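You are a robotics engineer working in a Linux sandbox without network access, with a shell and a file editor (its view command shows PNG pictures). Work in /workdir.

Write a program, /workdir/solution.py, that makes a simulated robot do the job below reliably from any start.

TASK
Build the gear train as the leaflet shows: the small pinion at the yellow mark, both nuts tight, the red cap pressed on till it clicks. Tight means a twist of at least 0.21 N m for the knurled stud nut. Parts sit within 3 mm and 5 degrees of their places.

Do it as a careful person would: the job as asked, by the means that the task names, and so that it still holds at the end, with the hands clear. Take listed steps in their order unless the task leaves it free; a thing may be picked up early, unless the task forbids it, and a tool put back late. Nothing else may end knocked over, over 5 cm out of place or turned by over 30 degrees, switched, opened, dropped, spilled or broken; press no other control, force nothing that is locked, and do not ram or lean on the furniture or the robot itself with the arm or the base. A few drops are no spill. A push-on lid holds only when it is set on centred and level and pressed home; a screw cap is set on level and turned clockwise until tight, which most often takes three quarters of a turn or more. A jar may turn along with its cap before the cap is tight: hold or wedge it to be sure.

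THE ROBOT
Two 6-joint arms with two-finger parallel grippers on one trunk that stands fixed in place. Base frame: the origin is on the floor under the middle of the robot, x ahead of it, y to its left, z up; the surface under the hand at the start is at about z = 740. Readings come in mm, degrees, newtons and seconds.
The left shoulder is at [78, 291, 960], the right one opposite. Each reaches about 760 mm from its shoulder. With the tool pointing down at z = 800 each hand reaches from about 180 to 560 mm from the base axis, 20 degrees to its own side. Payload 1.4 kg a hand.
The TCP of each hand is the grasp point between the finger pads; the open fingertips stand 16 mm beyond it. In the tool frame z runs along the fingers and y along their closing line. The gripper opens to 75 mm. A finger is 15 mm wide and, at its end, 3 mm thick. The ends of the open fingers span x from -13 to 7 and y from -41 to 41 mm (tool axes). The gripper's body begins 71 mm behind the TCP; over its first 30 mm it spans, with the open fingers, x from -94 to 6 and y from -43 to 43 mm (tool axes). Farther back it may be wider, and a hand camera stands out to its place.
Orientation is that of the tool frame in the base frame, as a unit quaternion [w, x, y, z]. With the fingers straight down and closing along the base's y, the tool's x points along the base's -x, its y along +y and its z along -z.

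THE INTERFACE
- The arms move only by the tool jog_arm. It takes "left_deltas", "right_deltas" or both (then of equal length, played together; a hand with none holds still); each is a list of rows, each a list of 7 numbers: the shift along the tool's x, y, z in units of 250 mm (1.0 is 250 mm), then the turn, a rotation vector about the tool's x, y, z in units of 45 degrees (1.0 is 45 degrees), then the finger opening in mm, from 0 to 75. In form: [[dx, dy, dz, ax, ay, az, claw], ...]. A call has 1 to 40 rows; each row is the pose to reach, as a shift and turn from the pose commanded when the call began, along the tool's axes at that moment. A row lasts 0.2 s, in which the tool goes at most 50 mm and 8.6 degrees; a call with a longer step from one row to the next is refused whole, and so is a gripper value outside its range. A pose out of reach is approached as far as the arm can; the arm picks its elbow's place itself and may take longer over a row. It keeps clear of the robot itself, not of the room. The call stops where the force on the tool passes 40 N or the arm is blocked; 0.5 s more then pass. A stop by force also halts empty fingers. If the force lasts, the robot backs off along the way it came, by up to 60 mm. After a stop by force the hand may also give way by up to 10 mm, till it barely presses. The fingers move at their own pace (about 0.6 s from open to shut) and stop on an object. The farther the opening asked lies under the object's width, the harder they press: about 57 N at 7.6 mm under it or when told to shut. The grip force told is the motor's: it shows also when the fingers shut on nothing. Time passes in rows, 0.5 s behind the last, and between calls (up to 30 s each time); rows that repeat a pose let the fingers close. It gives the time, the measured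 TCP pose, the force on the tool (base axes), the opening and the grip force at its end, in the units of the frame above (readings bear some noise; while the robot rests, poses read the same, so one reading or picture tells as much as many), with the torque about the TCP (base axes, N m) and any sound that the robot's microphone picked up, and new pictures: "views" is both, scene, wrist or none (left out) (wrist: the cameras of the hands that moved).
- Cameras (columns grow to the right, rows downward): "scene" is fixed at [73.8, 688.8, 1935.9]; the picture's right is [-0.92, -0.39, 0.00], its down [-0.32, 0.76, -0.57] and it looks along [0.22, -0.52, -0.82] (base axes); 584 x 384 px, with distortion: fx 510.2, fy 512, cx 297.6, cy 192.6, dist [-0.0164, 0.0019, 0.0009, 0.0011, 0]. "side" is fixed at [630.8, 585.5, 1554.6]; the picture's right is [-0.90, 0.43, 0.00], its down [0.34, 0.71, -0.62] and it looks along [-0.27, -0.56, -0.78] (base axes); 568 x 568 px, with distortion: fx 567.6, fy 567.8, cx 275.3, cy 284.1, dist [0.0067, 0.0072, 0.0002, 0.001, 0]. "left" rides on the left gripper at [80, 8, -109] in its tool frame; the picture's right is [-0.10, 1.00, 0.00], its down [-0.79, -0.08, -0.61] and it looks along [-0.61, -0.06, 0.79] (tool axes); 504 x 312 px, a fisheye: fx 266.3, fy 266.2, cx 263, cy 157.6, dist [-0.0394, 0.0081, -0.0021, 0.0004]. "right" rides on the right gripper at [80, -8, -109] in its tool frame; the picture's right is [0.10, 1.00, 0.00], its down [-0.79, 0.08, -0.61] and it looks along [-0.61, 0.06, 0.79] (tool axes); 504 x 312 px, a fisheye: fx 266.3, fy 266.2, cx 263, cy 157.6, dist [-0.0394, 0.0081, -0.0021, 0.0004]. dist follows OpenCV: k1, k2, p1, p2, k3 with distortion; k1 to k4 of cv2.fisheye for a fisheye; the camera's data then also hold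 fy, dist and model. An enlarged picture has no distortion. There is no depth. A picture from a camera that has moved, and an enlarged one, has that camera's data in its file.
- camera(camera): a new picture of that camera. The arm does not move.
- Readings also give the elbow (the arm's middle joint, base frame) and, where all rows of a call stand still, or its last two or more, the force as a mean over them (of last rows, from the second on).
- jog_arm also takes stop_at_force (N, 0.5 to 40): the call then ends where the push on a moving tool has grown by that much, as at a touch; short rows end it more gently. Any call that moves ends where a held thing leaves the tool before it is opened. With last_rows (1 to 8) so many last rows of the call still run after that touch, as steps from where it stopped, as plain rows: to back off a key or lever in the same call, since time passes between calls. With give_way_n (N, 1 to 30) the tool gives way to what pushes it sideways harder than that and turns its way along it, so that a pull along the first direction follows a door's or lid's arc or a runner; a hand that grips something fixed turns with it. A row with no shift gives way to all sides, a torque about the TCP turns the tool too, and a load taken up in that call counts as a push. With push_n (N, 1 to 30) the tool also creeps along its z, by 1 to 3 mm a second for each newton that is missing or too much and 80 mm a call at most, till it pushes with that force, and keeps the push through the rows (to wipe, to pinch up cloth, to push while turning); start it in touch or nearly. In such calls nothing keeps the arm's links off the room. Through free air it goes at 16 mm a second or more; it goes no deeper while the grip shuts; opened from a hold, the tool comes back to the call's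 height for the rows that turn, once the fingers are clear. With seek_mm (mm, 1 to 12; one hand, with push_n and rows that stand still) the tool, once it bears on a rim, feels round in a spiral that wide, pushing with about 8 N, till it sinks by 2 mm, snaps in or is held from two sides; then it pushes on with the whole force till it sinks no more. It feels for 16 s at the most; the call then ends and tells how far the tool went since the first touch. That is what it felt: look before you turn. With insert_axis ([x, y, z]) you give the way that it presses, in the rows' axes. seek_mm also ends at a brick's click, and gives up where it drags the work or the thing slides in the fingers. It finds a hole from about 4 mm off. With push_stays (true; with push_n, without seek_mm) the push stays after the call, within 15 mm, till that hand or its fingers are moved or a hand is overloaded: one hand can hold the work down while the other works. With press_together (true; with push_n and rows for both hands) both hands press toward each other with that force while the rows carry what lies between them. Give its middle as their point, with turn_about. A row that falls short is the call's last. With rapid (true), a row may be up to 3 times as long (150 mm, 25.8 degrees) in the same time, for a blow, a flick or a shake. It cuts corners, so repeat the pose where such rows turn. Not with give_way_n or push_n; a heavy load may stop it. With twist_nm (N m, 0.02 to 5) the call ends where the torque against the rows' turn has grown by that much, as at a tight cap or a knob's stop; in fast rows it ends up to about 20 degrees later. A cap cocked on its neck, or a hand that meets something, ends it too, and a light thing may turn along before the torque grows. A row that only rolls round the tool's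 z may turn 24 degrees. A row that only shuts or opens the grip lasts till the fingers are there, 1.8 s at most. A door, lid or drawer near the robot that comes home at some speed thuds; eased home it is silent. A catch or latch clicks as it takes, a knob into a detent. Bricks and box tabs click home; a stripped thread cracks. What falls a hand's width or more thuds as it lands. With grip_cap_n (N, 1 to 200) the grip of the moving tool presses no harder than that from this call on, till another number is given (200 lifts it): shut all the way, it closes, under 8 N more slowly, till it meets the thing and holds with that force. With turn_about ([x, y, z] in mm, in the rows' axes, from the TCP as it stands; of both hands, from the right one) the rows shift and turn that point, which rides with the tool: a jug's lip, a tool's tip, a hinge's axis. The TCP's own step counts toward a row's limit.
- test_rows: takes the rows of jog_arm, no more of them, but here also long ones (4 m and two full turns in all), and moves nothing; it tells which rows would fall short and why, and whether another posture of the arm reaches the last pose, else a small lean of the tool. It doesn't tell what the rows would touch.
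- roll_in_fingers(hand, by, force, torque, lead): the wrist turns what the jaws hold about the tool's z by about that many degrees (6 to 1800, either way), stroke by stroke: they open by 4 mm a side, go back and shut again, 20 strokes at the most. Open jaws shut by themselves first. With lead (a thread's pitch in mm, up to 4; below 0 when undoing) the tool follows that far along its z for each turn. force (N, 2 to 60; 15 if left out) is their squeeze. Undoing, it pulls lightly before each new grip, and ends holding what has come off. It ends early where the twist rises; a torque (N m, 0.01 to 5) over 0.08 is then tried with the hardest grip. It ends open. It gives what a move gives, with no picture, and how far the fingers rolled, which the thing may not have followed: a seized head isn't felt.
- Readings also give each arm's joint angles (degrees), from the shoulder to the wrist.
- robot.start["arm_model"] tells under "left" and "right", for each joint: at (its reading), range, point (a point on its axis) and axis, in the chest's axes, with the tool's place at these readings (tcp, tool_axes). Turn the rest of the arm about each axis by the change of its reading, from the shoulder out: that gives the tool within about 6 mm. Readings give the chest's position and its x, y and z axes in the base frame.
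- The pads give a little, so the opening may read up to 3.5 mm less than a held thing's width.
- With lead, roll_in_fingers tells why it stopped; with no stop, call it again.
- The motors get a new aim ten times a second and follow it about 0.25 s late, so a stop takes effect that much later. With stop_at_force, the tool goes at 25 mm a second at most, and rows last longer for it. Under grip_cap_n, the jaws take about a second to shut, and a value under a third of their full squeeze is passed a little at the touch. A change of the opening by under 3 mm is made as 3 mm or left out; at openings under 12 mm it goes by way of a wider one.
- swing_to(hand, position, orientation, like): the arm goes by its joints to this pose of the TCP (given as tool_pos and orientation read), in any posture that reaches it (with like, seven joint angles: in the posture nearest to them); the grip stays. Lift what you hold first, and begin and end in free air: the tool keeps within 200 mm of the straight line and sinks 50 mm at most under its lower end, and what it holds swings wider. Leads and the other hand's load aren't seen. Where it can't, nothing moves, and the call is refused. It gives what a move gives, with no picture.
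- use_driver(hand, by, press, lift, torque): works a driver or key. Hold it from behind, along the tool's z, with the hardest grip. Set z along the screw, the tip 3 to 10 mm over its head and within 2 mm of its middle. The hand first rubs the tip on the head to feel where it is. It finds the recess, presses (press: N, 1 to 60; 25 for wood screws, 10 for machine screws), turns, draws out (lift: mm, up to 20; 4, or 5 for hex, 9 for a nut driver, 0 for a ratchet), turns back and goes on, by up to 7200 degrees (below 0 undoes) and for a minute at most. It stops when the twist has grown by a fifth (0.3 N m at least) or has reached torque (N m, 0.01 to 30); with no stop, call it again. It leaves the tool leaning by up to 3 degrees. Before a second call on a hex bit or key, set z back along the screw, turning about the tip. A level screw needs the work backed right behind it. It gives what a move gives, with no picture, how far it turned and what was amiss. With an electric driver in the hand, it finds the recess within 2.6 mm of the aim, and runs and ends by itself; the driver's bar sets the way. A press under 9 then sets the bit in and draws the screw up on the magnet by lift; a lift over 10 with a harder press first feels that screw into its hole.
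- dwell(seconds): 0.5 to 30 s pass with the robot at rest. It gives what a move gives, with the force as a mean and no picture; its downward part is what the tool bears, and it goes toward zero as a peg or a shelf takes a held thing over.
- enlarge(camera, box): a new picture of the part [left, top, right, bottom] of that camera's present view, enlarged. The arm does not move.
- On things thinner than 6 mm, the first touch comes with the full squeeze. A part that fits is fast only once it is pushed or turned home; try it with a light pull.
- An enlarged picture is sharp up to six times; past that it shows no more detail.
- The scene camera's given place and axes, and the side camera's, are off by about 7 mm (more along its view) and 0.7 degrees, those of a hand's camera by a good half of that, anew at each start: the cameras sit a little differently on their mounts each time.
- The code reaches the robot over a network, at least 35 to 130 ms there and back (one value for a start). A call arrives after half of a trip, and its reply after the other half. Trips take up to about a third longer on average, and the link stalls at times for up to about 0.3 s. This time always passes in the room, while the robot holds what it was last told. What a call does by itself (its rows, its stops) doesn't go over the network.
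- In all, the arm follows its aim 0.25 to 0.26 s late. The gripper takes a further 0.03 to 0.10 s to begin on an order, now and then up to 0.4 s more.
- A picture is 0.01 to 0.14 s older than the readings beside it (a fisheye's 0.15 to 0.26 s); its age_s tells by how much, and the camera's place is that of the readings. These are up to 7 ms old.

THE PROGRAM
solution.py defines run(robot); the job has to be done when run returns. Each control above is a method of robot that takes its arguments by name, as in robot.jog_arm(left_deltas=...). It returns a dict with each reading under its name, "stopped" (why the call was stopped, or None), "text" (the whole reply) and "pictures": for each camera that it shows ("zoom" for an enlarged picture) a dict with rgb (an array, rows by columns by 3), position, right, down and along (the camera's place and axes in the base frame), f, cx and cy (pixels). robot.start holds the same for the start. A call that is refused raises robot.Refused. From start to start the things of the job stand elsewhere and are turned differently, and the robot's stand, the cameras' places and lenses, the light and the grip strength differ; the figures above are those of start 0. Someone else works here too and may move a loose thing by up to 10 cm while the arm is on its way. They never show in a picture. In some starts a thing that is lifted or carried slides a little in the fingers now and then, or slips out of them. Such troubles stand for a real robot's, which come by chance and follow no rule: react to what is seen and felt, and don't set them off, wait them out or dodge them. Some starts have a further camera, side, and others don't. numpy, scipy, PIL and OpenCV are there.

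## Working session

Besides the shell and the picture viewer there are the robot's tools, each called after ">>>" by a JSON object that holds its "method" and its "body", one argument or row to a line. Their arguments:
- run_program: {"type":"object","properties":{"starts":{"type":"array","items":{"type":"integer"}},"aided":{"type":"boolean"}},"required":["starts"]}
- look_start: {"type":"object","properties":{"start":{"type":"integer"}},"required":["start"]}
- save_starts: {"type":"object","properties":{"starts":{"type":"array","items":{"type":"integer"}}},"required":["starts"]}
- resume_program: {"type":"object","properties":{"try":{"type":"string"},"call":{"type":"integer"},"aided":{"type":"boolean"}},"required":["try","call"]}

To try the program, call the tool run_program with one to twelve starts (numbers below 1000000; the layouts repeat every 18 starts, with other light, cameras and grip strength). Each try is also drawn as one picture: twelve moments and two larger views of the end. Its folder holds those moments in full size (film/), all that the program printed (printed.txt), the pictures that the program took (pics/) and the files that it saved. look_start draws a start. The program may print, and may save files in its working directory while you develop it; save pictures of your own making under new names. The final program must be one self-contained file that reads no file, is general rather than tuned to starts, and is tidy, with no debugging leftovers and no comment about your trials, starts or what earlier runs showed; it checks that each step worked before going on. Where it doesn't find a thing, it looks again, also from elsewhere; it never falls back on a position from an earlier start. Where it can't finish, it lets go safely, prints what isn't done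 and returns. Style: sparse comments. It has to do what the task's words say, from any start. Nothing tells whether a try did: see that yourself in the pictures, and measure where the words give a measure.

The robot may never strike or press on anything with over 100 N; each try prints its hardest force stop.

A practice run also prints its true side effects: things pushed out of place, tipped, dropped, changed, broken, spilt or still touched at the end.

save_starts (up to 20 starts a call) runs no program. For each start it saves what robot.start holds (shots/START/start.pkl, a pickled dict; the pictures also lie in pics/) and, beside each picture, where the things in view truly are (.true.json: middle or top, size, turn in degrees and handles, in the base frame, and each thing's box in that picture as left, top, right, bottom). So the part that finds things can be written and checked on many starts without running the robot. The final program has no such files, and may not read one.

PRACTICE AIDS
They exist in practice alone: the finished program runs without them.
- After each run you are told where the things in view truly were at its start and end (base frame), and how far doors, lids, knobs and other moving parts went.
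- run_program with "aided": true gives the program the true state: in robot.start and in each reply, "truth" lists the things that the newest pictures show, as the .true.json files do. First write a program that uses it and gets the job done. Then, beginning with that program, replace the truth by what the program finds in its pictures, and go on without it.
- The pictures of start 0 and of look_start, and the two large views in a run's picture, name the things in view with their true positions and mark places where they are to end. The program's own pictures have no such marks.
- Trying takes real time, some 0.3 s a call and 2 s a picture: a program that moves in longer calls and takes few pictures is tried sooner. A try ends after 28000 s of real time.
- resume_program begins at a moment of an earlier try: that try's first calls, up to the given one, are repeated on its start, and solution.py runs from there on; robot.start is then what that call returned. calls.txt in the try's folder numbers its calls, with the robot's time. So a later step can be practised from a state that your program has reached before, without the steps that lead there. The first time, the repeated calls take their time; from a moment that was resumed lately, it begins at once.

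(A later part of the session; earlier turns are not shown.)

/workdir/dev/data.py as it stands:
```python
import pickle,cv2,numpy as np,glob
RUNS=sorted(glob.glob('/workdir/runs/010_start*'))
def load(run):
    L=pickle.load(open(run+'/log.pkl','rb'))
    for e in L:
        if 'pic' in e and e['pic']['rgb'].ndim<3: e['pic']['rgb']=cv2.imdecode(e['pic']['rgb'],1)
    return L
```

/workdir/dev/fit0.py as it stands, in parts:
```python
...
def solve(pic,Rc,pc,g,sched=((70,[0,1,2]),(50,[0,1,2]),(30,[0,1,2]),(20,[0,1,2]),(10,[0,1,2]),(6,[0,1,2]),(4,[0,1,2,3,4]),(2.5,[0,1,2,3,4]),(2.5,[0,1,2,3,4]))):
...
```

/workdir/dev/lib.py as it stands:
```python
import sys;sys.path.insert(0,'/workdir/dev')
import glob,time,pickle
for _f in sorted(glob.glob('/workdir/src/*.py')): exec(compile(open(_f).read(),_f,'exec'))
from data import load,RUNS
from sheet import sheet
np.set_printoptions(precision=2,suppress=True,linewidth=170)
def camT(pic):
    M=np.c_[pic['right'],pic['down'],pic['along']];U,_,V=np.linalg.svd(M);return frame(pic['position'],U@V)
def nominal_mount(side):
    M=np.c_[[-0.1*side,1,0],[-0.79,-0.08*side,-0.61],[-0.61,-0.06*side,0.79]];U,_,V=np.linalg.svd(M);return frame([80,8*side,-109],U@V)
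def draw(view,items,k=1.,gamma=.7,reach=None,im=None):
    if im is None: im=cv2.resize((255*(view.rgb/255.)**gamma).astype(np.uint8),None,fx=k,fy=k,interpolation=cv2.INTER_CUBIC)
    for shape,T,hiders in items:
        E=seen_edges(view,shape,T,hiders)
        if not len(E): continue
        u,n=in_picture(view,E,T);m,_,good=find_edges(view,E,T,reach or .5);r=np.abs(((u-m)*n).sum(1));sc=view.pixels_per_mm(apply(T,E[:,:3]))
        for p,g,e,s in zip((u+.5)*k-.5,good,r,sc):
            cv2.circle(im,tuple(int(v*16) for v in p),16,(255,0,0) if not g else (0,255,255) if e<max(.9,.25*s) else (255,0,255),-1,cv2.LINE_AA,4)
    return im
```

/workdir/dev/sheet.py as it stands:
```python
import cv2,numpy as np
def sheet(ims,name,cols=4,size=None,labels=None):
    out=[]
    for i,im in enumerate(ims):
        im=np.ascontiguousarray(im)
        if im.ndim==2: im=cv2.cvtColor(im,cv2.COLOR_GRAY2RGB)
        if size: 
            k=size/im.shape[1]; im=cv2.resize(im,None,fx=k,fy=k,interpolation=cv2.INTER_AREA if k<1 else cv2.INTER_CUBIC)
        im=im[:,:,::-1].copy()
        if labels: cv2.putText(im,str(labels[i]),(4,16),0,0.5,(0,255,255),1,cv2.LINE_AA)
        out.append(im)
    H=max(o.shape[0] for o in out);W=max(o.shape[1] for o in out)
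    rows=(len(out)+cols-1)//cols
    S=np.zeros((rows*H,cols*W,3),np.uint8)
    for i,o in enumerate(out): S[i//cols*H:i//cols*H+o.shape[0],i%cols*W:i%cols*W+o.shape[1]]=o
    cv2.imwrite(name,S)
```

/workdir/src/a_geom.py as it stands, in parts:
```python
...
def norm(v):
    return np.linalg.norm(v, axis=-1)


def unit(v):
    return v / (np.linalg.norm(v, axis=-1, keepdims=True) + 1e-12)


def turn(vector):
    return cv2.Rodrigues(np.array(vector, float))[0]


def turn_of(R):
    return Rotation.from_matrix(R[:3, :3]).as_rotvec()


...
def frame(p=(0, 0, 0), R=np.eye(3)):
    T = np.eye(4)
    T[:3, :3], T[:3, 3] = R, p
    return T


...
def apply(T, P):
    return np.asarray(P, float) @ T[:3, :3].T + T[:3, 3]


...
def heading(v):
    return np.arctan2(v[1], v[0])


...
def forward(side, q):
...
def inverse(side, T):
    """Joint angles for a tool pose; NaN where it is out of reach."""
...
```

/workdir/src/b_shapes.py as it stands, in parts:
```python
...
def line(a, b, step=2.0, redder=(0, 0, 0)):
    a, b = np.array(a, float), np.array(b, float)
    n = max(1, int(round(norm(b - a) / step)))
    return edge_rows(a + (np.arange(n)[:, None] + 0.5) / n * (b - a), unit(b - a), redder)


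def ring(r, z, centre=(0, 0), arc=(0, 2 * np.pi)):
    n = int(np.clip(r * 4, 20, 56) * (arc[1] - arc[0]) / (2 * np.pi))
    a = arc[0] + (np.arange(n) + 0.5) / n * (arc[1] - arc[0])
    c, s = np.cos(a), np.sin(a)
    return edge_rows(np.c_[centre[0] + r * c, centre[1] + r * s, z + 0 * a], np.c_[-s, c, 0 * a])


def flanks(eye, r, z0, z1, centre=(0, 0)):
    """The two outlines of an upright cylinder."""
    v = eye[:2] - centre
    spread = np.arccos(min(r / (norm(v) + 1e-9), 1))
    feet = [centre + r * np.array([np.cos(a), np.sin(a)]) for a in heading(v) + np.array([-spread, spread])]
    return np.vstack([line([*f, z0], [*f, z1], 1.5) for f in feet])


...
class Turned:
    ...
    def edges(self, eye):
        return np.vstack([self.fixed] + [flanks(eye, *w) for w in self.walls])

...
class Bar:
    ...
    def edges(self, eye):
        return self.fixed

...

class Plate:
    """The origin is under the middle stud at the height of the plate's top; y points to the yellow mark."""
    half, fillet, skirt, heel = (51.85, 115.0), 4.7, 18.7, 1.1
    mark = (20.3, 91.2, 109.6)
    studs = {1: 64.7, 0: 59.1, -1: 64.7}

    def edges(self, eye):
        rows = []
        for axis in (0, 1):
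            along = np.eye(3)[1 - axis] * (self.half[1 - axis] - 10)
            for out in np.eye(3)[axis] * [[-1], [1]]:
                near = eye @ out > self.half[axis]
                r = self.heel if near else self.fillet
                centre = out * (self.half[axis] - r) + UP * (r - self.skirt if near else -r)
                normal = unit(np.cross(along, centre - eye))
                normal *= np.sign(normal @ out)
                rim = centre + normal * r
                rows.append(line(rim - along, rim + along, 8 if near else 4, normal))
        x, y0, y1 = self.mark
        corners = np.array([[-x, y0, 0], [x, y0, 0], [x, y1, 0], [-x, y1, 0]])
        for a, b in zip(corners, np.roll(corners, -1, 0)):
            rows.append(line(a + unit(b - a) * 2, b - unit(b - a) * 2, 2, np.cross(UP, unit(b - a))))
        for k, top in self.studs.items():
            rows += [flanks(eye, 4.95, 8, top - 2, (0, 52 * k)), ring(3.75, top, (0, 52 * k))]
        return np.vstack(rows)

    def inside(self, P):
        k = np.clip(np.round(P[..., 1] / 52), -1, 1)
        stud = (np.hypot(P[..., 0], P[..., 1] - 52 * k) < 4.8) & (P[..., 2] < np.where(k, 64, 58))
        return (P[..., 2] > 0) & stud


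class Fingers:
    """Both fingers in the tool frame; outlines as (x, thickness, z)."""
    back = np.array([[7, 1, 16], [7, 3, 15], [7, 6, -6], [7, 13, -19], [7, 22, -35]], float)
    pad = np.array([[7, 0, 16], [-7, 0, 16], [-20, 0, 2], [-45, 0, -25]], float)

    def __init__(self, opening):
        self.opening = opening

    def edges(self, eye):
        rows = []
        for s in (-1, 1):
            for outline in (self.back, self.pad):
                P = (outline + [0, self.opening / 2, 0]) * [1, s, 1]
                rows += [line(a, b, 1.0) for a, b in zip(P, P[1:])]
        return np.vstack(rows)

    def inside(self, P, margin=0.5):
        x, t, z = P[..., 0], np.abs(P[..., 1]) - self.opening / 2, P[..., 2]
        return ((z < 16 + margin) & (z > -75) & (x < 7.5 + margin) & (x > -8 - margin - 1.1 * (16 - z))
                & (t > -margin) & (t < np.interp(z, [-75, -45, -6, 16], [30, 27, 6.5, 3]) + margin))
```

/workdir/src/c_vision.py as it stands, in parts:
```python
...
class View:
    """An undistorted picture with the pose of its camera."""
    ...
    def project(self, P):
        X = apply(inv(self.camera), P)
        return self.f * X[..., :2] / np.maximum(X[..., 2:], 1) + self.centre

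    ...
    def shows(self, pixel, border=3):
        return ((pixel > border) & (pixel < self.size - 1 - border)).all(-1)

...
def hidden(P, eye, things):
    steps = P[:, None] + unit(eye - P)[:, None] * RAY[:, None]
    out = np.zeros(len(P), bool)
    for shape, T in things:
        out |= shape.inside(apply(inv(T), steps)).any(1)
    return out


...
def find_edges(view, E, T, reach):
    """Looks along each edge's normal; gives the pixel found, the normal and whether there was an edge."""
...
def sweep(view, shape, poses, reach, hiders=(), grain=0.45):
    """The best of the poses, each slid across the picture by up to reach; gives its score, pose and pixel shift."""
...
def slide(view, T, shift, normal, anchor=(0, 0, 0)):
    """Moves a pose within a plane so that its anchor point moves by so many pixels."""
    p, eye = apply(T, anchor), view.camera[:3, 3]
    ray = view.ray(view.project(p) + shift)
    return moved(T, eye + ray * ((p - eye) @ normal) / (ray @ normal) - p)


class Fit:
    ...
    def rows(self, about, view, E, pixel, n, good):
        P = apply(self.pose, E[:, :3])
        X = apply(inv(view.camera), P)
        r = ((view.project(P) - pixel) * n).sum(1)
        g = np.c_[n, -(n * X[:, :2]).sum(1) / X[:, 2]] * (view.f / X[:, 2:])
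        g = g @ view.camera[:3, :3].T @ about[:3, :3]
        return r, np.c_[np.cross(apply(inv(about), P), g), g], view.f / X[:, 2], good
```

```bash
cd /workdir; cat > dev/ba.py <<'E'
from lib import *
def ba(make,g,gs,insts,reaches,verbose=True):
    """make(g,arg)->shape; insts: dict(views=[(view,arg,hiders)],T,prior,sigma,about); gs prior sigmas"""
    g=np.array(g,float);g0=g.copy();gs=np.array(gs,float);m=len(g)
    for reach in reaches:
        H=np.diag(1/gs**2);b=H@(g-g0);back=[];R=[]
        for I in insts:
            S=np.diag(1/(np.array(I['sigma'])*np.repeat([DEG,1],3))**2);about=I['about'];T=I['T']
            off=inv(about)@T@inv(I['prior'])@about;off=np.r_[turn_of(off),off[:3,3]]
            A=S.copy();c=S@off;B=np.zeros((6,m));sup=[]
            for v,arg,hid in I['views']:
                sh=make(g,arg);eye=apply(inv(T),v.camera[:3,3]);E=sh.edges(eye)
                own=[] if isinstance(sh,Fingers) else [(sh,T)]
                keep=v.shows(v.project(apply(T,E[:,:3])))&~hidden(apply(T,E[:,:3]),v.camera[:3,3],own+list(hid))
                if keep.sum()<5: continue
                px,n,good=find_edges(v,E[keep],T,reach)
                f=Fit.__new__(Fit);f.pose=T
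                r,J,sc,good=f.rows(about,v,E[keep],px,n,good)
                G=np.zeros((len(r),m))
                for k in range(m):
                    for eps in (1e-4,-1e-4):
                        E2=make(g+np.eye(m)[k]*eps,arg).edges(eye)
                        if len(E2)==len(E): G[:,k]=(((v.project(apply(T,E2[keep,:3]))-px)*n).sum(1)-r)/eps;break
                sp=np.maximum(.6,sc*reach/3);w=good/(1+(r/sp)**2)**2/np.maximum(sp,.15*sc)**2/4
                A+=J.T@(J*w[:,None]);B+=J.T@(G*w[:,None]);c+=J.T@(w*r);H+=G.T@(G*w[:,None]);b+=G.T@(w*r)
                sup.append(good&(np.abs(r)<np.maximum(.9,.25*sc)));R.append(np.abs(r/sc)[good])
            I['support']=np.mean(np.concatenate(sup)) if sup else 0
            Ai=np.linalg.inv(A);H-=B.T@Ai@B;b-=B.T@Ai@c;back.append((Ai,B,c))
        d=-np.linalg.solve(H,b);g=g+d
        for I,(Ai,B,c) in zip(insts,back):
            e=-Ai@(c+B@d);I['T']=I['about']@frame(e[3:],turn(e[:3]))@inv(I['about'])@I['T']
        if verbose: print(reach,'med %.3f sup %.2f'%(np.median(np.concatenate(R)),np.mean([I['support'] for I in insts])),end=' | ')
    if verbose: print()
    return g,np.sqrt(np.diag(np.linalg.inv(H)))
E
cat > dev/t3.py <<'E'
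from ba import *
F=pickle.load(open('dev/fing.pkl','rb'))
def make(g,w):
    s=Fingers(w+g[-1]);s.back=g[:15].reshape(5,3);s.pad=np.insert(g[15:23].reshape(4,2),1,0,1);return s
g=np.r_[7,1,16,7,3,14.5,7,6,-6,7,10,-19,7,15,-35, 7,16,-7,16,-20,2,-45,-25,0]
gs=np.r_[.3,.3,.3,2,1,.5,2,2,3,2,4,.1,2,5,.1, .01,.01,3,1,3,.1,5,.1,1]
insts=[]
for r,side,S in F:
    M=frame([80,8*side,-109],S[0][2][:3,:3]);V=[(View(pic,M),w,()) for w,pic,_ in S];v=V[0][0];sh=make(g,V[0][1])
    sc,T,sft=sweep(v,sh,[frame(M[:3,2]*d) for d in np.arange(-16,17,1.5)],14,grain=.6);T=slide(v,T,sft,M[:3,2])
    insts.append(dict(views=V,T=T,prior=frame(),sigma=[.5]*3+[5]*3,about=M))
g,sd=ba(make,g,gs,insts,[3,3,2,2,2,1,1,1,.5,.5,.5,.3,.3])
print(g[:15].reshape(5,3),g[15:23].reshape(4,2),g[-1],sd)
D=np.array([np.r_[(inv(I['T'])@I['about'])[:3,3]-I['about'][:3,3],turn_of(I['T'])/DEG,I['support']] for I in insts]);print(D,D.mean(0),D.std(0))
sheet([draw(v,[(make(g,w),I['T'],())],reach=.3) for I in insts[:4] for v,w,_ in I['views']],'pics/a.png',4,480)
E
python dev/t3.py
```

```text
3 med 0.418 sup 0.32 | 3 med 0.130 sup 0.76 | 2 med 0.074 sup 0.94 | 2 med 0.059 sup 0.95 | 2 med 0.057 sup 0.95 | 1 med 0.059 sup 0.97 | 1 med 0.047 sup 0.97 | 1 med 0.045 sup 0.97 | 0.5 med 0.045 sup 0.97 | 0.5 med 0.038 sup 0.97 | 0.5 med 0.036 sup 0.96 | 0.3 med 0.036 sup 0.96 | 0.3 med 0.033 sup 0.96 | 
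[[  6.97   0.99  15.98]
 [  6.77   2.82  15.67]
 [  6.8    7.57 -11.16]
 [  7.14  10.5  -19.  ]
 [  6.76  17.52 -35.  ]] [[  7.    16.  ]
 [ -4.24  15.91]
 [-16.73   2.  ]
 [-34.38 -25.  ]] 0.03898518829020977 [0.28 0.3  0.29 0.32 0.04 0.19 0.32 0.05 0.22 0.36 0.16 0.1  0.72 0.51 0.1  0.01 0.01 0.33 0.16 0.34 0.1  0.36 0.1  0.02]
[[-4.71 -3.12  2.09  0.38  0.22 -0.2   0.97]
 [-5.74 -1.83  9.63  0.02  0.12  0.07  0.98]
 [-1.93 -7.4   0.86  0.21  0.39 -0.52  0.97]
 [ 5.87 -5.71 -5.62  0.13  0.09 -0.34  0.9 ]
 [ 1.77 -2.96 -4.18  0.15 -0.13  0.23  0.96]
 [ 1.49 -2.73  1.8  -0.59 -0.   -0.05  0.95]
 [ 3.66 -1.42  0.95  0.3  -0.09  0.42  0.98]
 [-2.52  3.21  3.14 -0.38 -0.26  0.22  0.98]
 [ 4.6  -1.04 -5.3  -0.01  0.09 -0.01  0.97]
 [ 0.38 -1.05  6.68  0.17 -0.05  0.32  0.99]
 [ 2.47  0.41 -0.24 -0.34  0.22 -0.08  0.96]
 [ 6.55  5.78 -6.91 -0.18 -0.27 -0.17  0.93]
 [-5.02  1.76  5.35  0.04  0.12  0.11  0.95]
 [-2.28 -0.53  0.29 -0.02 -0.2  -0.08  0.96]
 [-1.55 -0.22  1.28  0.57  0.24 -0.01  0.96]
 [ 0.34 -1.53  3.41 -0.11 -0.18  0.08  0.96]
 [-2.55  2.14  9.29  0.55 -0.38 -0.2   0.97]
 [-2.61  4.22  2.89  0.26 -0.   -0.23  0.99]
 [-3.83  0.38 -1.18  0.44 -0.24  0.07  0.94]
 [ 3.9  -3.62 -4.99  0.07 -0.06  0.27  0.94]
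 [-2.14  3.28 -0.72  0.23 -0.05  0.14  0.94]
 [-3.93 -1.23  1.08 -0.09  0.2  -0.36  0.94]
 [-6.12  0.53  6.75  0.45  0.11  0.12  0.94]
 [-1.89  0.57  8.26  0.08 -0.06  0.26  0.99]] [-0.66 -0.5   1.44  0.1  -0.01  0.    0.96] [3.63 2.98 4.61 0.28 0.19 0.23 0.02]
```

View /workdir/pics/a.png

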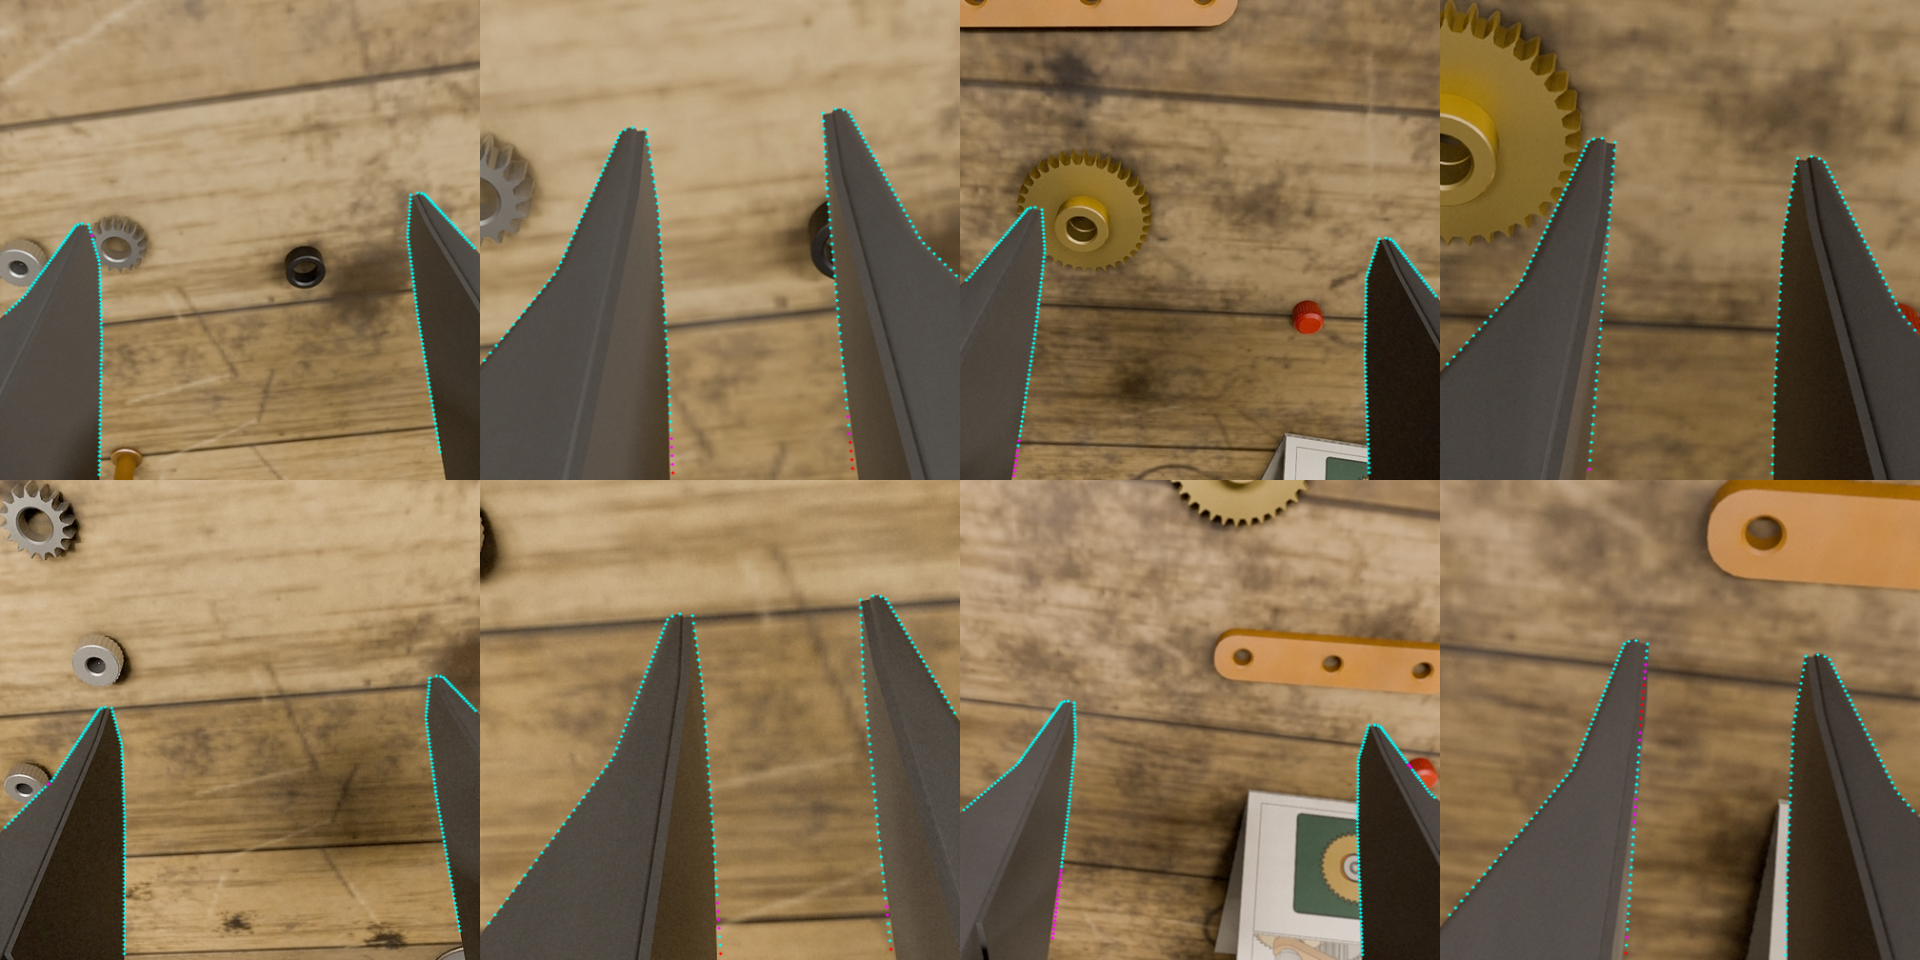

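```bash
cd /workdir; python - <<'E'
s=open('src/b_shapes.py').read()
s=s.replace("""    back = np.array([[7, 1, 16], [7, 3, 15], [7, 6, -6], [7, 13, -19], [7, 22, -35]], float)
    pad = np.array([[7, 0, 16], [-7, 0, 16], [-20, 0, 2], [-45, 0, -25]], float)""","""    back = np.array([[7, 1, 16], [6.8, 2.82, 15.7], [6.8, 7.57, -11.2], [7.1, 10.5, -19], [6.8, 17.5, -35]])
    pad = np.array([[7, 0, 16], [-4.25, 0, 15.9], [-16.7, 0, 2], [-31, 0, -19.8]])""")
s=s.replace("""(x < 7.5 + margin) & (x > -8 - margin - 1.1 * (16 - z))
                & (t > -margin) & (t < np.interp(z, [-75, -45, -6, 16], [30, 27, 6.5, 3]) + margin))""","""(x < 7 + margin) & (t > -margin)
                & (x > np.interp(z, [-75, -25, 2, 16], [-85, -35, -17, -5]) - margin)
                & (t < np.interp(z, [-75, -45, -11, 16], [30, 24, 7.6, 3]) + margin))""")
s=s.replace("""    studs = {1: 64.7, 0: 59.1, -1: 64.7}
""","""    studs = {1: 64.7, 0: 59.1, -1: 64.7}
    shank, tip = 4.95, 3.75
""").replace("flanks(eye, 4.95, 8, top - 2, (0, 52 * k)), ring(3.75, top, (0, 52 * k))","flanks(eye, self.shank, 8, top - 2, (0, 52 * k)), ring(self.tip, top, (0, 52 * k))")
open('src/b_shapes.py','w').write(s)
E
cat > dev/t4.py <<'E'
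from ba import *
F=pickle.load(open('dev/fing.pkl','rb'))
MOUNT={}
for r,side,S in F:
    M=frame([80,8*side,-109],S[0][2][:3,:3]);V=[(View(pic,M),Fingers(w)) for w,pic,_ in S];v,sh=V[0]
    sc,T,sft=sweep(v,sh,[frame(M[:3,2]*d) for d in np.arange(-16,17,1.5)],14,grain=.6);T=slide(v,T,sft,M[:3,2])
    f=Fit([v],sh,T,[.4]*3+[5]*3,[2,1,.5,.3],about=M,prior=frame())
    f2=Fit([V[1][0]],V[1][1],f.pose,[.4]*3+[5]*3,[1,.5,.3],about=M,prior=frame())
    MOUNT[r,side]=inv(f.pose)@M
    print(r,side,'%.2f %.2f'%(f.support,f2.support),f.pose[:3,3]-f2.pose[:3,3],end=';')
pickle.dump(MOUNT,open('dev/mount.pkl','wb'))
insts=[];ims=[]
for r in RUNS:
    L=load(r);C=L[0]['C'];P0=frame([C[0],C[1],762])
    for e in L:
        if e['kind']=='zoom' and e['tag']=='plate':
            side=1 if e['arm']=='left' else -1;tool=frame(e['p'],e['R']);v=View(e['pic'],tool@MOUNT[r[-2:],side]);hid=[(Fingers(e['w']),tool)]
            about=frame(e['p']);best=None
            for yaw in (-5,0,5):
                T=frame(P0[:3,3],rot(2,yaw*DEG))
                f=Fit([v],Plate(),T,[4,4,5,8,8,8],[25,18,12,8,5,3,2,1,.6],hid,about=about,prior=P0)
                if best is None or f.support>best.support: best=f
                if f.support>.7: break
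            f=best
            insts.append(dict(views=[(v,None,hid)],T=f.pose,prior=P0,sigma=[4,4,5,8,8,8],about=about,support=f.support,run=r[-2:],side=side,e={k:x for k,x in e.items() if k!='pic'},given=camT(e['pic'])))
print(np.array([I['support'] for I in insts]))
for I in insts: I['views'][0][0].cache={};I['views'][0][0].log=None
pickle.dump(insts,open('dev/plates.pkl','wb'))
E
time python dev/t4.py
```

```text
18 1 1.00 0.93 [ 0.04 -0.03 -0.09];18 -1 0.99 0.97 [ 0.21 -0.08 -0.47];19 1 0.99 0.94 [-0.15  0.04  0.38];19 -1 0.94 0.88 [ 0.17  0.01 -0.35];20 1 0.99 0.93 [-0.03 -0.07 -0.11];20 -1 0.96 0.97 [-0.59  0.21  1.07];21 1 0.98 0.99 [ 0.19 -0.12 -0.23];21 -1 1.00 0.97 [-0.09  0.05 -0.04];23 1 0.99 0.94 [-0.15 -0.02  0.39];23 -1 1.00 0.99 [ 0.01 -0.07 -0.15];24 1 0.98 0.96 [-0.07  0.07  0.18];24 -1 0.93 0.97 [-0.04  0.08 -0.22];25 1 0.99 0.95 [ 0.02 -0.   -0.13];25 -1 0.99 0.96 [-0.28  0.03  0.19];26 1 0.98 0.96 [ 0.1  -0.1  -0.19];26 -1 0.97 0.97 [-0.07  0.01 -0.06];27 1 0.95 0.95 [ 0.1  -0.02 -0.61];27 -1 0.99 0.96 [ 0.25 -0.01 -0.47];29 1 0.97 0.92 [-0.29 -0.11  0.46];29 -1 0.94 0.95 [ 0.1  -0.06 -0.24];30 1 0.96 0.94 [ 0.   -0.03 -0.15];30 -1 0.99 0.91 [-0.25  0.11  0.29];31 1 0.95 0.97 [ 0.05 -0.05 -0.18];31 -1 1.00 0.98 [-0.41 -0.01  0.59];[0.86 0.74 0.78 0.76 0.76 0.84 0.84 0.77 0.83 0.81 0.81 0.88 0.81 0.82 0.79 0.85 0.87 0.84 0.83 0.78 0.76 0.81 0.82 0.71 0.81 0.74 0.74 0.43 0.74 0.78 0.84 0.87 0.43
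 0.82 0.8  0.46 0.85 0.87 0.71 0.42 0.8  0.89 0.79 0.83 0.88 0.81 0.77 0.81 0.85 0.85 0.81 0.75 0.76 0.82 0.22 0.38 0.77 0.79 0.87 0.4  0.78 0.77 0.75 0.86 0.71 0.77
 0.81 0.68 0.7  0.67 0.74 0.73 0.68 0.77 0.77 0.81 0.86 0.82 0.77 0.71 0.72 0.72 0.69 0.63 0.73 0.79 0.76 0.76 0.87 0.88 0.7  0.83 0.68 0.74 0.74 0.76 0.83 0.85 0.74
 0.37 0.82 0.82 0.86 0.81 0.78 0.81 0.82 0.81 0.86 0.81 0.87 0.45 0.8  0.84 0.83 0.83 0.81 0.87 0.75 0.8  0.82 0.79 0.87 0.77 0.83 0.8  0.7  0.79 0.73 0.8  0.73 0.75
 0.67 0.7  0.7  0.63 0.69 0.71 0.88 0.86 0.41 0.79 0.84 0.74]
real	0m13.651s
user	0m11.419s
sys	0m2.410s
```

```bash
cd /workdir; cat > dev/t5.py <<'E'
from ba import *
insts=pickle.load(open('dev/plates.pkl','rb'))
for I in insts: v=I['views'][0][0];v.log=np.log(v.rgb.astype(np.float32)+16)
def make(g,_):
    s=Plate();s.half=(g[0],g[1]);s.fillet,s.skirt,s.heel=g[2:5];s.mark=g[5:8];s.studs={1:g[8],0:g[9],-1:g[8]};s.shank,s.tip=g[10:12];return s
good=[I for I in insts if I['support']>.6]
g,sd=ba(make,[51.85,115,4.7,18.7,1.1,20.3,91.2,109.6,64.7,59.1,4.95,3.75],[1,1,2,2,2,1,1,1,2,2,.3,.5],good,[1,1,.6,.6,.6,.4])
print(g,sd)
sheet([draw(I['views'][0][0],[(make(g,0),I['T'],I['views'][0][2])],reach=.5) for I in [insts[i] for i in (1,3,4,10,27,54,70,83)]],'pics/a.png',4,480)
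E
time python dev/t5.py
```

```text
1 med 0.158 sup 0.79 | 1 med 0.150 sup 0.80 | 0.6 med 0.148 sup 0.80 | 0.6 med 0.145 sup 0.80 | 0.6 med 0.143 sup 0.80 | 0.4 med 0.142 sup 0.80 | 
[ 51.93 114.88   5.3   19.44   1.29  20.51  90.75 109.5   64.23  58.68   4.94   4.03] [0.03 0.05 0.1  0.74 0.96 0.02 0.03 0.04 0.07 0.08 0.   0.02]
real	0m10.335s
user	0m10.096s
sys	0m0.444s
```

View /workdir/pics/a.png

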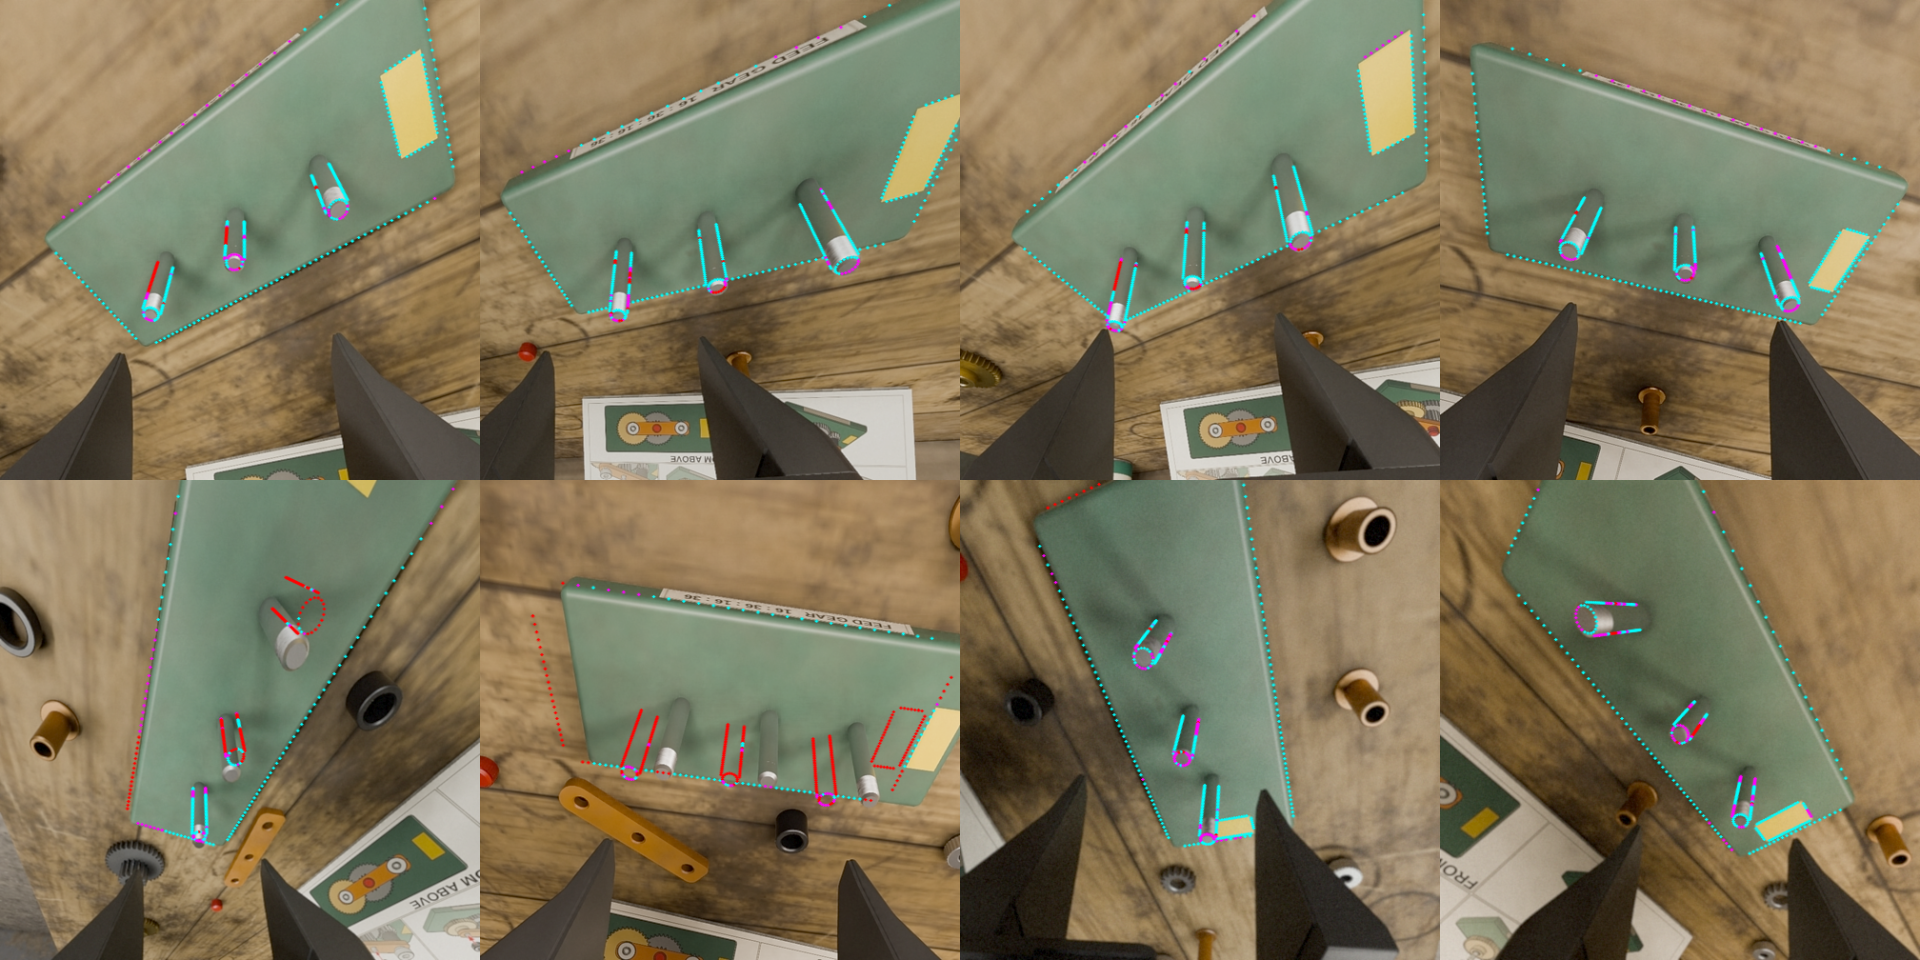

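```bash
cd /workdir; python - <<'E'
s=open('src/b_shapes.py').read()
a=s.index('class Plate:');b=s.index('class Fingers:')
s=s[:a]+'''class Plate:
    """The origin is under the middle stud at the height of the plate's top; y points to the yellow mark."""
    level = TABLE + 23.7
    half, fillet, skirt, label = (51.93, 114.9), 5.3, 19.0, 5.0
    mark = (20.5, 90.75, 109.5)
    studs = {1: 64.3, 0: 58.7, -1: 64.3}
    shank, chamfer = 4.95, 1.0

    def __init__(self, with_studs=True):
        self.with_studs = with_studs

    def edges(self, eye):
        rows = []
        for axis in (0, 1):
            along = np.eye(3)[1 - axis] * (self.half[1 - axis] - 10)
            for out in np.eye(3)[axis] * [[-1], [1]]:
                side = out * self.half[axis]
                if eye @ out < self.half[axis]:
                    centre = side - (out + UP) * self.fillet
                    normal = unit(np.cross(along, centre - eye))
                    normal *= np.sign(normal @ out)
                    rim = centre + normal * self.fillet
                    rows.append(line(rim - along, rim + along, 4, normal))
                    continue
                foot, print_top = side - UP * self.skirt, side - UP * self.label
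                for a, b in [(-1, -0.65), (0.65, 1)] if out[0] < 0 else [(-1, 1)]:
                    rows.append(line(foot + a * along, foot + b * along, 6, out - UP))
                if out[0] < 0 and eye @ out > self.half[0] + 12:
                    rows.append(line(print_top - 0.53 * along, print_top + 0.53 * along, 4, -UP))
        x, y0, y1 = self.mark
        corners = np.array([[-x, y0, 0], [x, y0, 0], [x, y1, 0], [-x, y1, 0]])
        for a, b in zip(corners, np.roll(corners, -1, 0)):
            rows.append(line(a + unit(b - a) * 2, b - unit(b - a) * 2, 2, np.cross(UP, unit(b - a))))
        for k, top in self.studs.items() if self.with_studs else ():
            at, c = (0, 52 * k), self.chamfer
            rows += [flanks(eye, self.shank, 8, top - 2, at), ring(self.shank - c, top, at), ring(self.shank, top - c, at)]
        return np.vstack(rows)

    def inside(self, P):
        k = np.clip(np.round(P[..., 1] / 52), -1, 1)
        r = np.hypot(P[..., 0], P[..., 1] - 52 * k)
        return (P[..., 2] > 0) & (r < 4.8) & (P[..., 2] < np.where(k, 64.1, 58.5) - np.maximum(r - 3.9, 0))


'''+s[b:]
open('src/b_shapes.py','w').write(s)
E
cat > dev/t5.py <<'E'
from ba import *
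insts=pickle.load(open('dev/plates.pkl','rb'))
for I in insts: v=I['views'][0][0];v.log=np.log(v.rgb.astype(np.float32)+16)
def make(g,_):
    s=Plate();s.half=(g[0],g[1]);s.fillet,s.skirt,s.label=g[2:5];s.mark=g[5:8];s.studs={1:g[8],0:g[9],-1:g[8]};s.shank,s.chamfer=g[10:12];return s
for I in insts:
    if I['support']<.6:
        v,_,hid=I['views'][0]
        f=Fit([v],Plate(False),I['prior'],I['sigma'],[50,40,30,25,18,12,8,5,3],hid,about=I['about'])
        f=Fit([v],Plate(),f.pose,I['sigma'],[3,2,1,.6],hid,about=I['about'],prior=I['prior']);I['T'],I['support']=f.pose,f.support;print('%.2f'%f.support,end=' ')
good=[I for I in insts if I['support']>.6]
g,sd=ba(make,[51.93,114.9,5.3,19,5,20.5,90.75,109.5,64.3,58.7,4.95,1],[1,1,2,2,2,1,1,1,2,2,.3,.5],good,[2,2,1,1,.6,.6,.6,.4])
print(g,sd)
for I in insts: I['views'][0][0].cache={};I['views'][0][0].log=None
pickle.dump(insts,open('dev/plates2.pkl','wb'))
E
time python dev/t5.py
```

```text
0.79 0.78 0.78 0.33 0.78 0.75 0.81 0.74 0.51 0.78 2 med 0.223 sup 0.72 | 2 med 0.171 sup 0.77 | 1 med 0.158 sup 0.78 | 1 med 0.152 sup 0.79 | 0.6 med 0.150 sup 0.79 | 0.6 med 0.148 sup 0.79 | 0.6 med 0.148 sup 0.79 | 0.4 med 0.148 sup 0.79 | 
[ 51.92 114.78   5.46  17.31   4.83  20.5   90.65 109.39  64.15  58.68   4.94   0.64] [0.03 0.04 0.09 0.1  0.09 0.02 0.03 0.03 0.06 0.06 0.   0.01]
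real	0m17.178s
user	0m16.590s
sys	0m0.779s
```

```bash
cd /workdir; python - <<'E'
s=open('src/b_shapes.py').read()
s=s.replace("""    level = TABLE + 23.7
    half, fillet, skirt, label = (51.93, 114.9), 5.3, 19.0, 5.0
    mark = (20.5, 90.75, 109.5)
    studs = {1: 64.3, 0: 58.7, -1: 64.3}
    shank, chamfer = 4.95, 1.0""","""    level = TABLE + 23.8
    half, fillet, skirt, label = (51.92, 114.8), 5.4, 17.3, 4.8
    mark = (20.5, 90.65, 109.4)
    studs = {1: 64.2, 0: 58.7, -1: 64.2}
    shank, chamfer = 4.94, 0.7""")
open('src/b_shapes.py','w').write(s)
E
cat > src/d_calib.py <<'E'


# ---------------------------------------------------------------- calibration

def twist(T):
    return np.r_[turn_of(T), T[:3, 3]]


class Calibration:
    """Where one hand truly is, given its readings: joint offsets and a small twist at the tool, found from the plate."""
    prior = np.r_[np.array([1.5, 2, 2, 2, 2, 3.5, 0.3, 0.3, 0.1]) * DEG, 0.7, 0.7, 0.7]
    slack = np.r_[np.array([0.25, 0.2, 0.5]) * DEG, 0.7, 1.0, 0.7]

    def __init__(self, side):
        self.side, self.x, self.sightings = side, np.zeros(12), []

    def true_pose(self, q, x=None):
        x = self.x if x is None else x
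        return forward(self.side, q + x[:6]) @ frame(x[9:], turn(x[6:9]))

    def joints(self, T):
        return inverse(self.side, T @ inv(frame(self.x[9:], turn(self.x[6:9])))) - self.x[:6]

    def add(self, q, plate_in_hand, information):
        covariance = np.linalg.inv(information + 1e-4 * np.eye(6)) + np.diag(self.slack ** 2)
        self.sightings.append((q, plate_in_hand, np.linalg.cholesky(np.linalg.inv(covariance)).T))

    def misfit(self, x, plate):
        r = [W @ twist(inv(self.true_pose(q, x)) @ plate @ inv(seen)) for q, seen, W in self.sightings]
        return np.concatenate([v / (1 + v @ v / 12) ** 0.25 for v in r] + [x / self.prior])


def calibrate(calibrations, plate):
    """Adjusts the hands' calibrations and the plate's place together; gives the plate's pose."""
    def plate_at(x):
        return frame([x[0], x[1], Plate.level], rot(2, x[2]))

    def misfit(x):
        return np.concatenate([c.misfit(x[3 + 12 * k:15 + 12 * k], plate_at(x)) for k, c in enumerate(calibrations)])

    x = np.concatenate([plate[:2, 3], [heading(plate[:, 0])]] + [c.x for c in calibrations])
    for _ in range(12):
        r = misfit(x)
        J = np.array([(misfit(x + 1e-5 * e) - r) / 1e-5 for e in np.eye(len(x))]).T
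        step = np.linalg.solve(J.T @ J + 1e-6 * np.eye(len(x)), J.T @ r)
        x -= step
        if norm(J @ step) < 0.1:
            break
    for k, c in enumerate(calibrations):
        c.x = x[3 + 12 * k:15 + 12 * k]
    return plate_at(x)
E
cat > dev/t6.py <<'E'
from lib import *
insts=pickle.load(open('dev/plates2.pkl','rb'));MOUNT=pickle.load(open('dev/mount.pkl','rb'))
for I in insts:
    v,_,hid=I['views'][0];v.log=np.log(v.rgb.astype(np.float32)+16);e=I['e'];tool=frame(e['p'],e['R'])
    I['fit']=Fit([v],Plate(),I['T'],I['sigma'],[1,.6],hid,about=tool);v.cache={};v.log=None
OUT={}
for mode in ('cam','tool'):
  tot=[]
  for r in RUNS:
    r=r[-2:];cal=[Calibration(1),Calibration(-1)]
    for c in cal:
        W=[I for I in insts if I['run']==r and I['side']==c.side and I['fit'].support>.6]
        D=[inv(frame(I['e']['p'],I['e']['R']))@I['given'] for I in W]
        M=frame(np.mean([d[:3,3] for d in D],0),Rotation.from_matrix([d[:3,:3] for d in D]).mean().as_matrix())
        for I in W:
            tool=frame(I['e']['p'],I['e']['R'])
            c.add(inverse(c.side,tool if mode=='tool' else I['given']@inv(M)),inv(tool)@I['fit'].pose,I['fit'].information)
    t=time.time();P=calibrate(cal,W[0]['prior']);OUT[r]=(cal[0].x,cal[1].x,P,W[0]['prior'])
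    R=np.array([twist(inv(c.true_pose(q))@P@inv(s)) for c in cal for q,s,_ in c.sightings]);R[:,:3]/=DEG;tot.append(R)
    if mode=='tool': print(r,P[:2,3]-W[0]['prior'][:2,3],'%.2f'%(heading(P[:,0])/DEG),cal[0].x[:6]/DEG,cal[1].x[:6]/DEG,np.abs(R).mean(0))
  print(mode,np.abs(np.vstack(tot)).mean(0),time.time()-t)
pickle.dump(OUT,open('dev/cal.pkl','wb'))
E
time python dev/t6.py
```

```text
cam [0.26 0.36 0.77 1.1  1.13 1.  ] 0.19545841217041016
18 [0.38 3.86] 0.11 [ 0.11 -0.26  0.49  0.35 -1.17  1.05] [-0.34  0.15 -0.39  0.49 -1.    1.1 ] [0.08 0.13 0.25 0.43 0.6  0.39]
19 [13.02 -8.18] -0.22 [ 0.21  0.22 -0.54 -2.92  2.43  0.54] [-0.62 -0.37 -0.28 -1.19  2.21 -0.89] [0.27 0.48 0.96 0.97 1.14 1.38]
20 [-6.13  2.85] 1.18 [ 0.67 -0.61  1.4   1.17  1.13  2.76] [-0.97  1.01 -0.77  2.79 -1.66  0.01] [0.34 0.46 1.14 1.43 1.35 1.15]
21 [13.39 -1.41] -0.08 [-0.74  0.26 -0.55 -3.48 -1.71  1.45] [ 0.01 -0.32 -0.48 -2.11  1.38  0.14] [0.18 0.38 0.54 0.9  1.12 1.13]
23 [-7.18 -8.76] -1.52 [-1.94 -0.04  0.18 -0.48 -1.78  0.51] [-1.38 -0.18  0.63  2.97  1.03 -2.93] [0.4  0.76 1.11 0.95 1.56 1.03]
24 [ 6.83 -2.37] -0.04 [-0.17 -0.26 -0.03 -2.1   1.02  3.34] [-0.78 -0.05 -0.46  0.27  0.37  2.53] [0.14 0.33 0.46 1.01 0.72 1.19]
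25 [-5.11  0.62] 0.32 [-0.   -0.12  0.84  0.77 -0.45  3.52] [ 0.99 -0.14 -0.01  0.82  2.27 -0.58] [0.18 0.22 0.43 0.81 0.73 0.96]
26 [8.18 1.08] -0.52 [ 0.5   0.77 -1.03 -0.   -0.51  1.28] [-0.16 -0.21 -0.38 -1.02 -0.12  2.03] [0.12 0.15 0.38 0.73 1.07 0.51]
27 [-9.32 -4.02] -0.40 [-0.39  0.26 -0.09  1.56  0.02  1.3 ] [-0.74 -0.67  1.05  1.84 -0.77 -1.08] [0.1  0.14 0.2  0.47 0.71 0.27]
29 [-3.27  3.87] 1.32 [0.77 0.28 0.14 2.21 0.09 0.3 ] [ 1.02 -0.27  0.25  0.09  0.44 -4.37] [0.17 0.17 0.36 1.03 0.76 0.87]
30 [1.08 2.32] 1.01 [ 0.64 -0.07  0.16  0.53  0.75 -0.9 ] [ 0.45 -0.41  0.56 -0.5   1.46  0.86] [0.39 0.47 1.32 1.73 1.57 0.79]
31 [-0.57 -3.93] 0.43 [-0.81 -0.12 -0.33  0.24 -0.92 -2.63] [-0.77  0.79 -0.69  2.28  1.31 -2.11] [0.43 0.43 1.4  0.9  1.51 0.99]
tool [0.23 0.34 0.71 0.95 1.07 0.89] 0.19802403450012207
real	0m5.957s
user	0m5.945s
sys	0m0.212s
```

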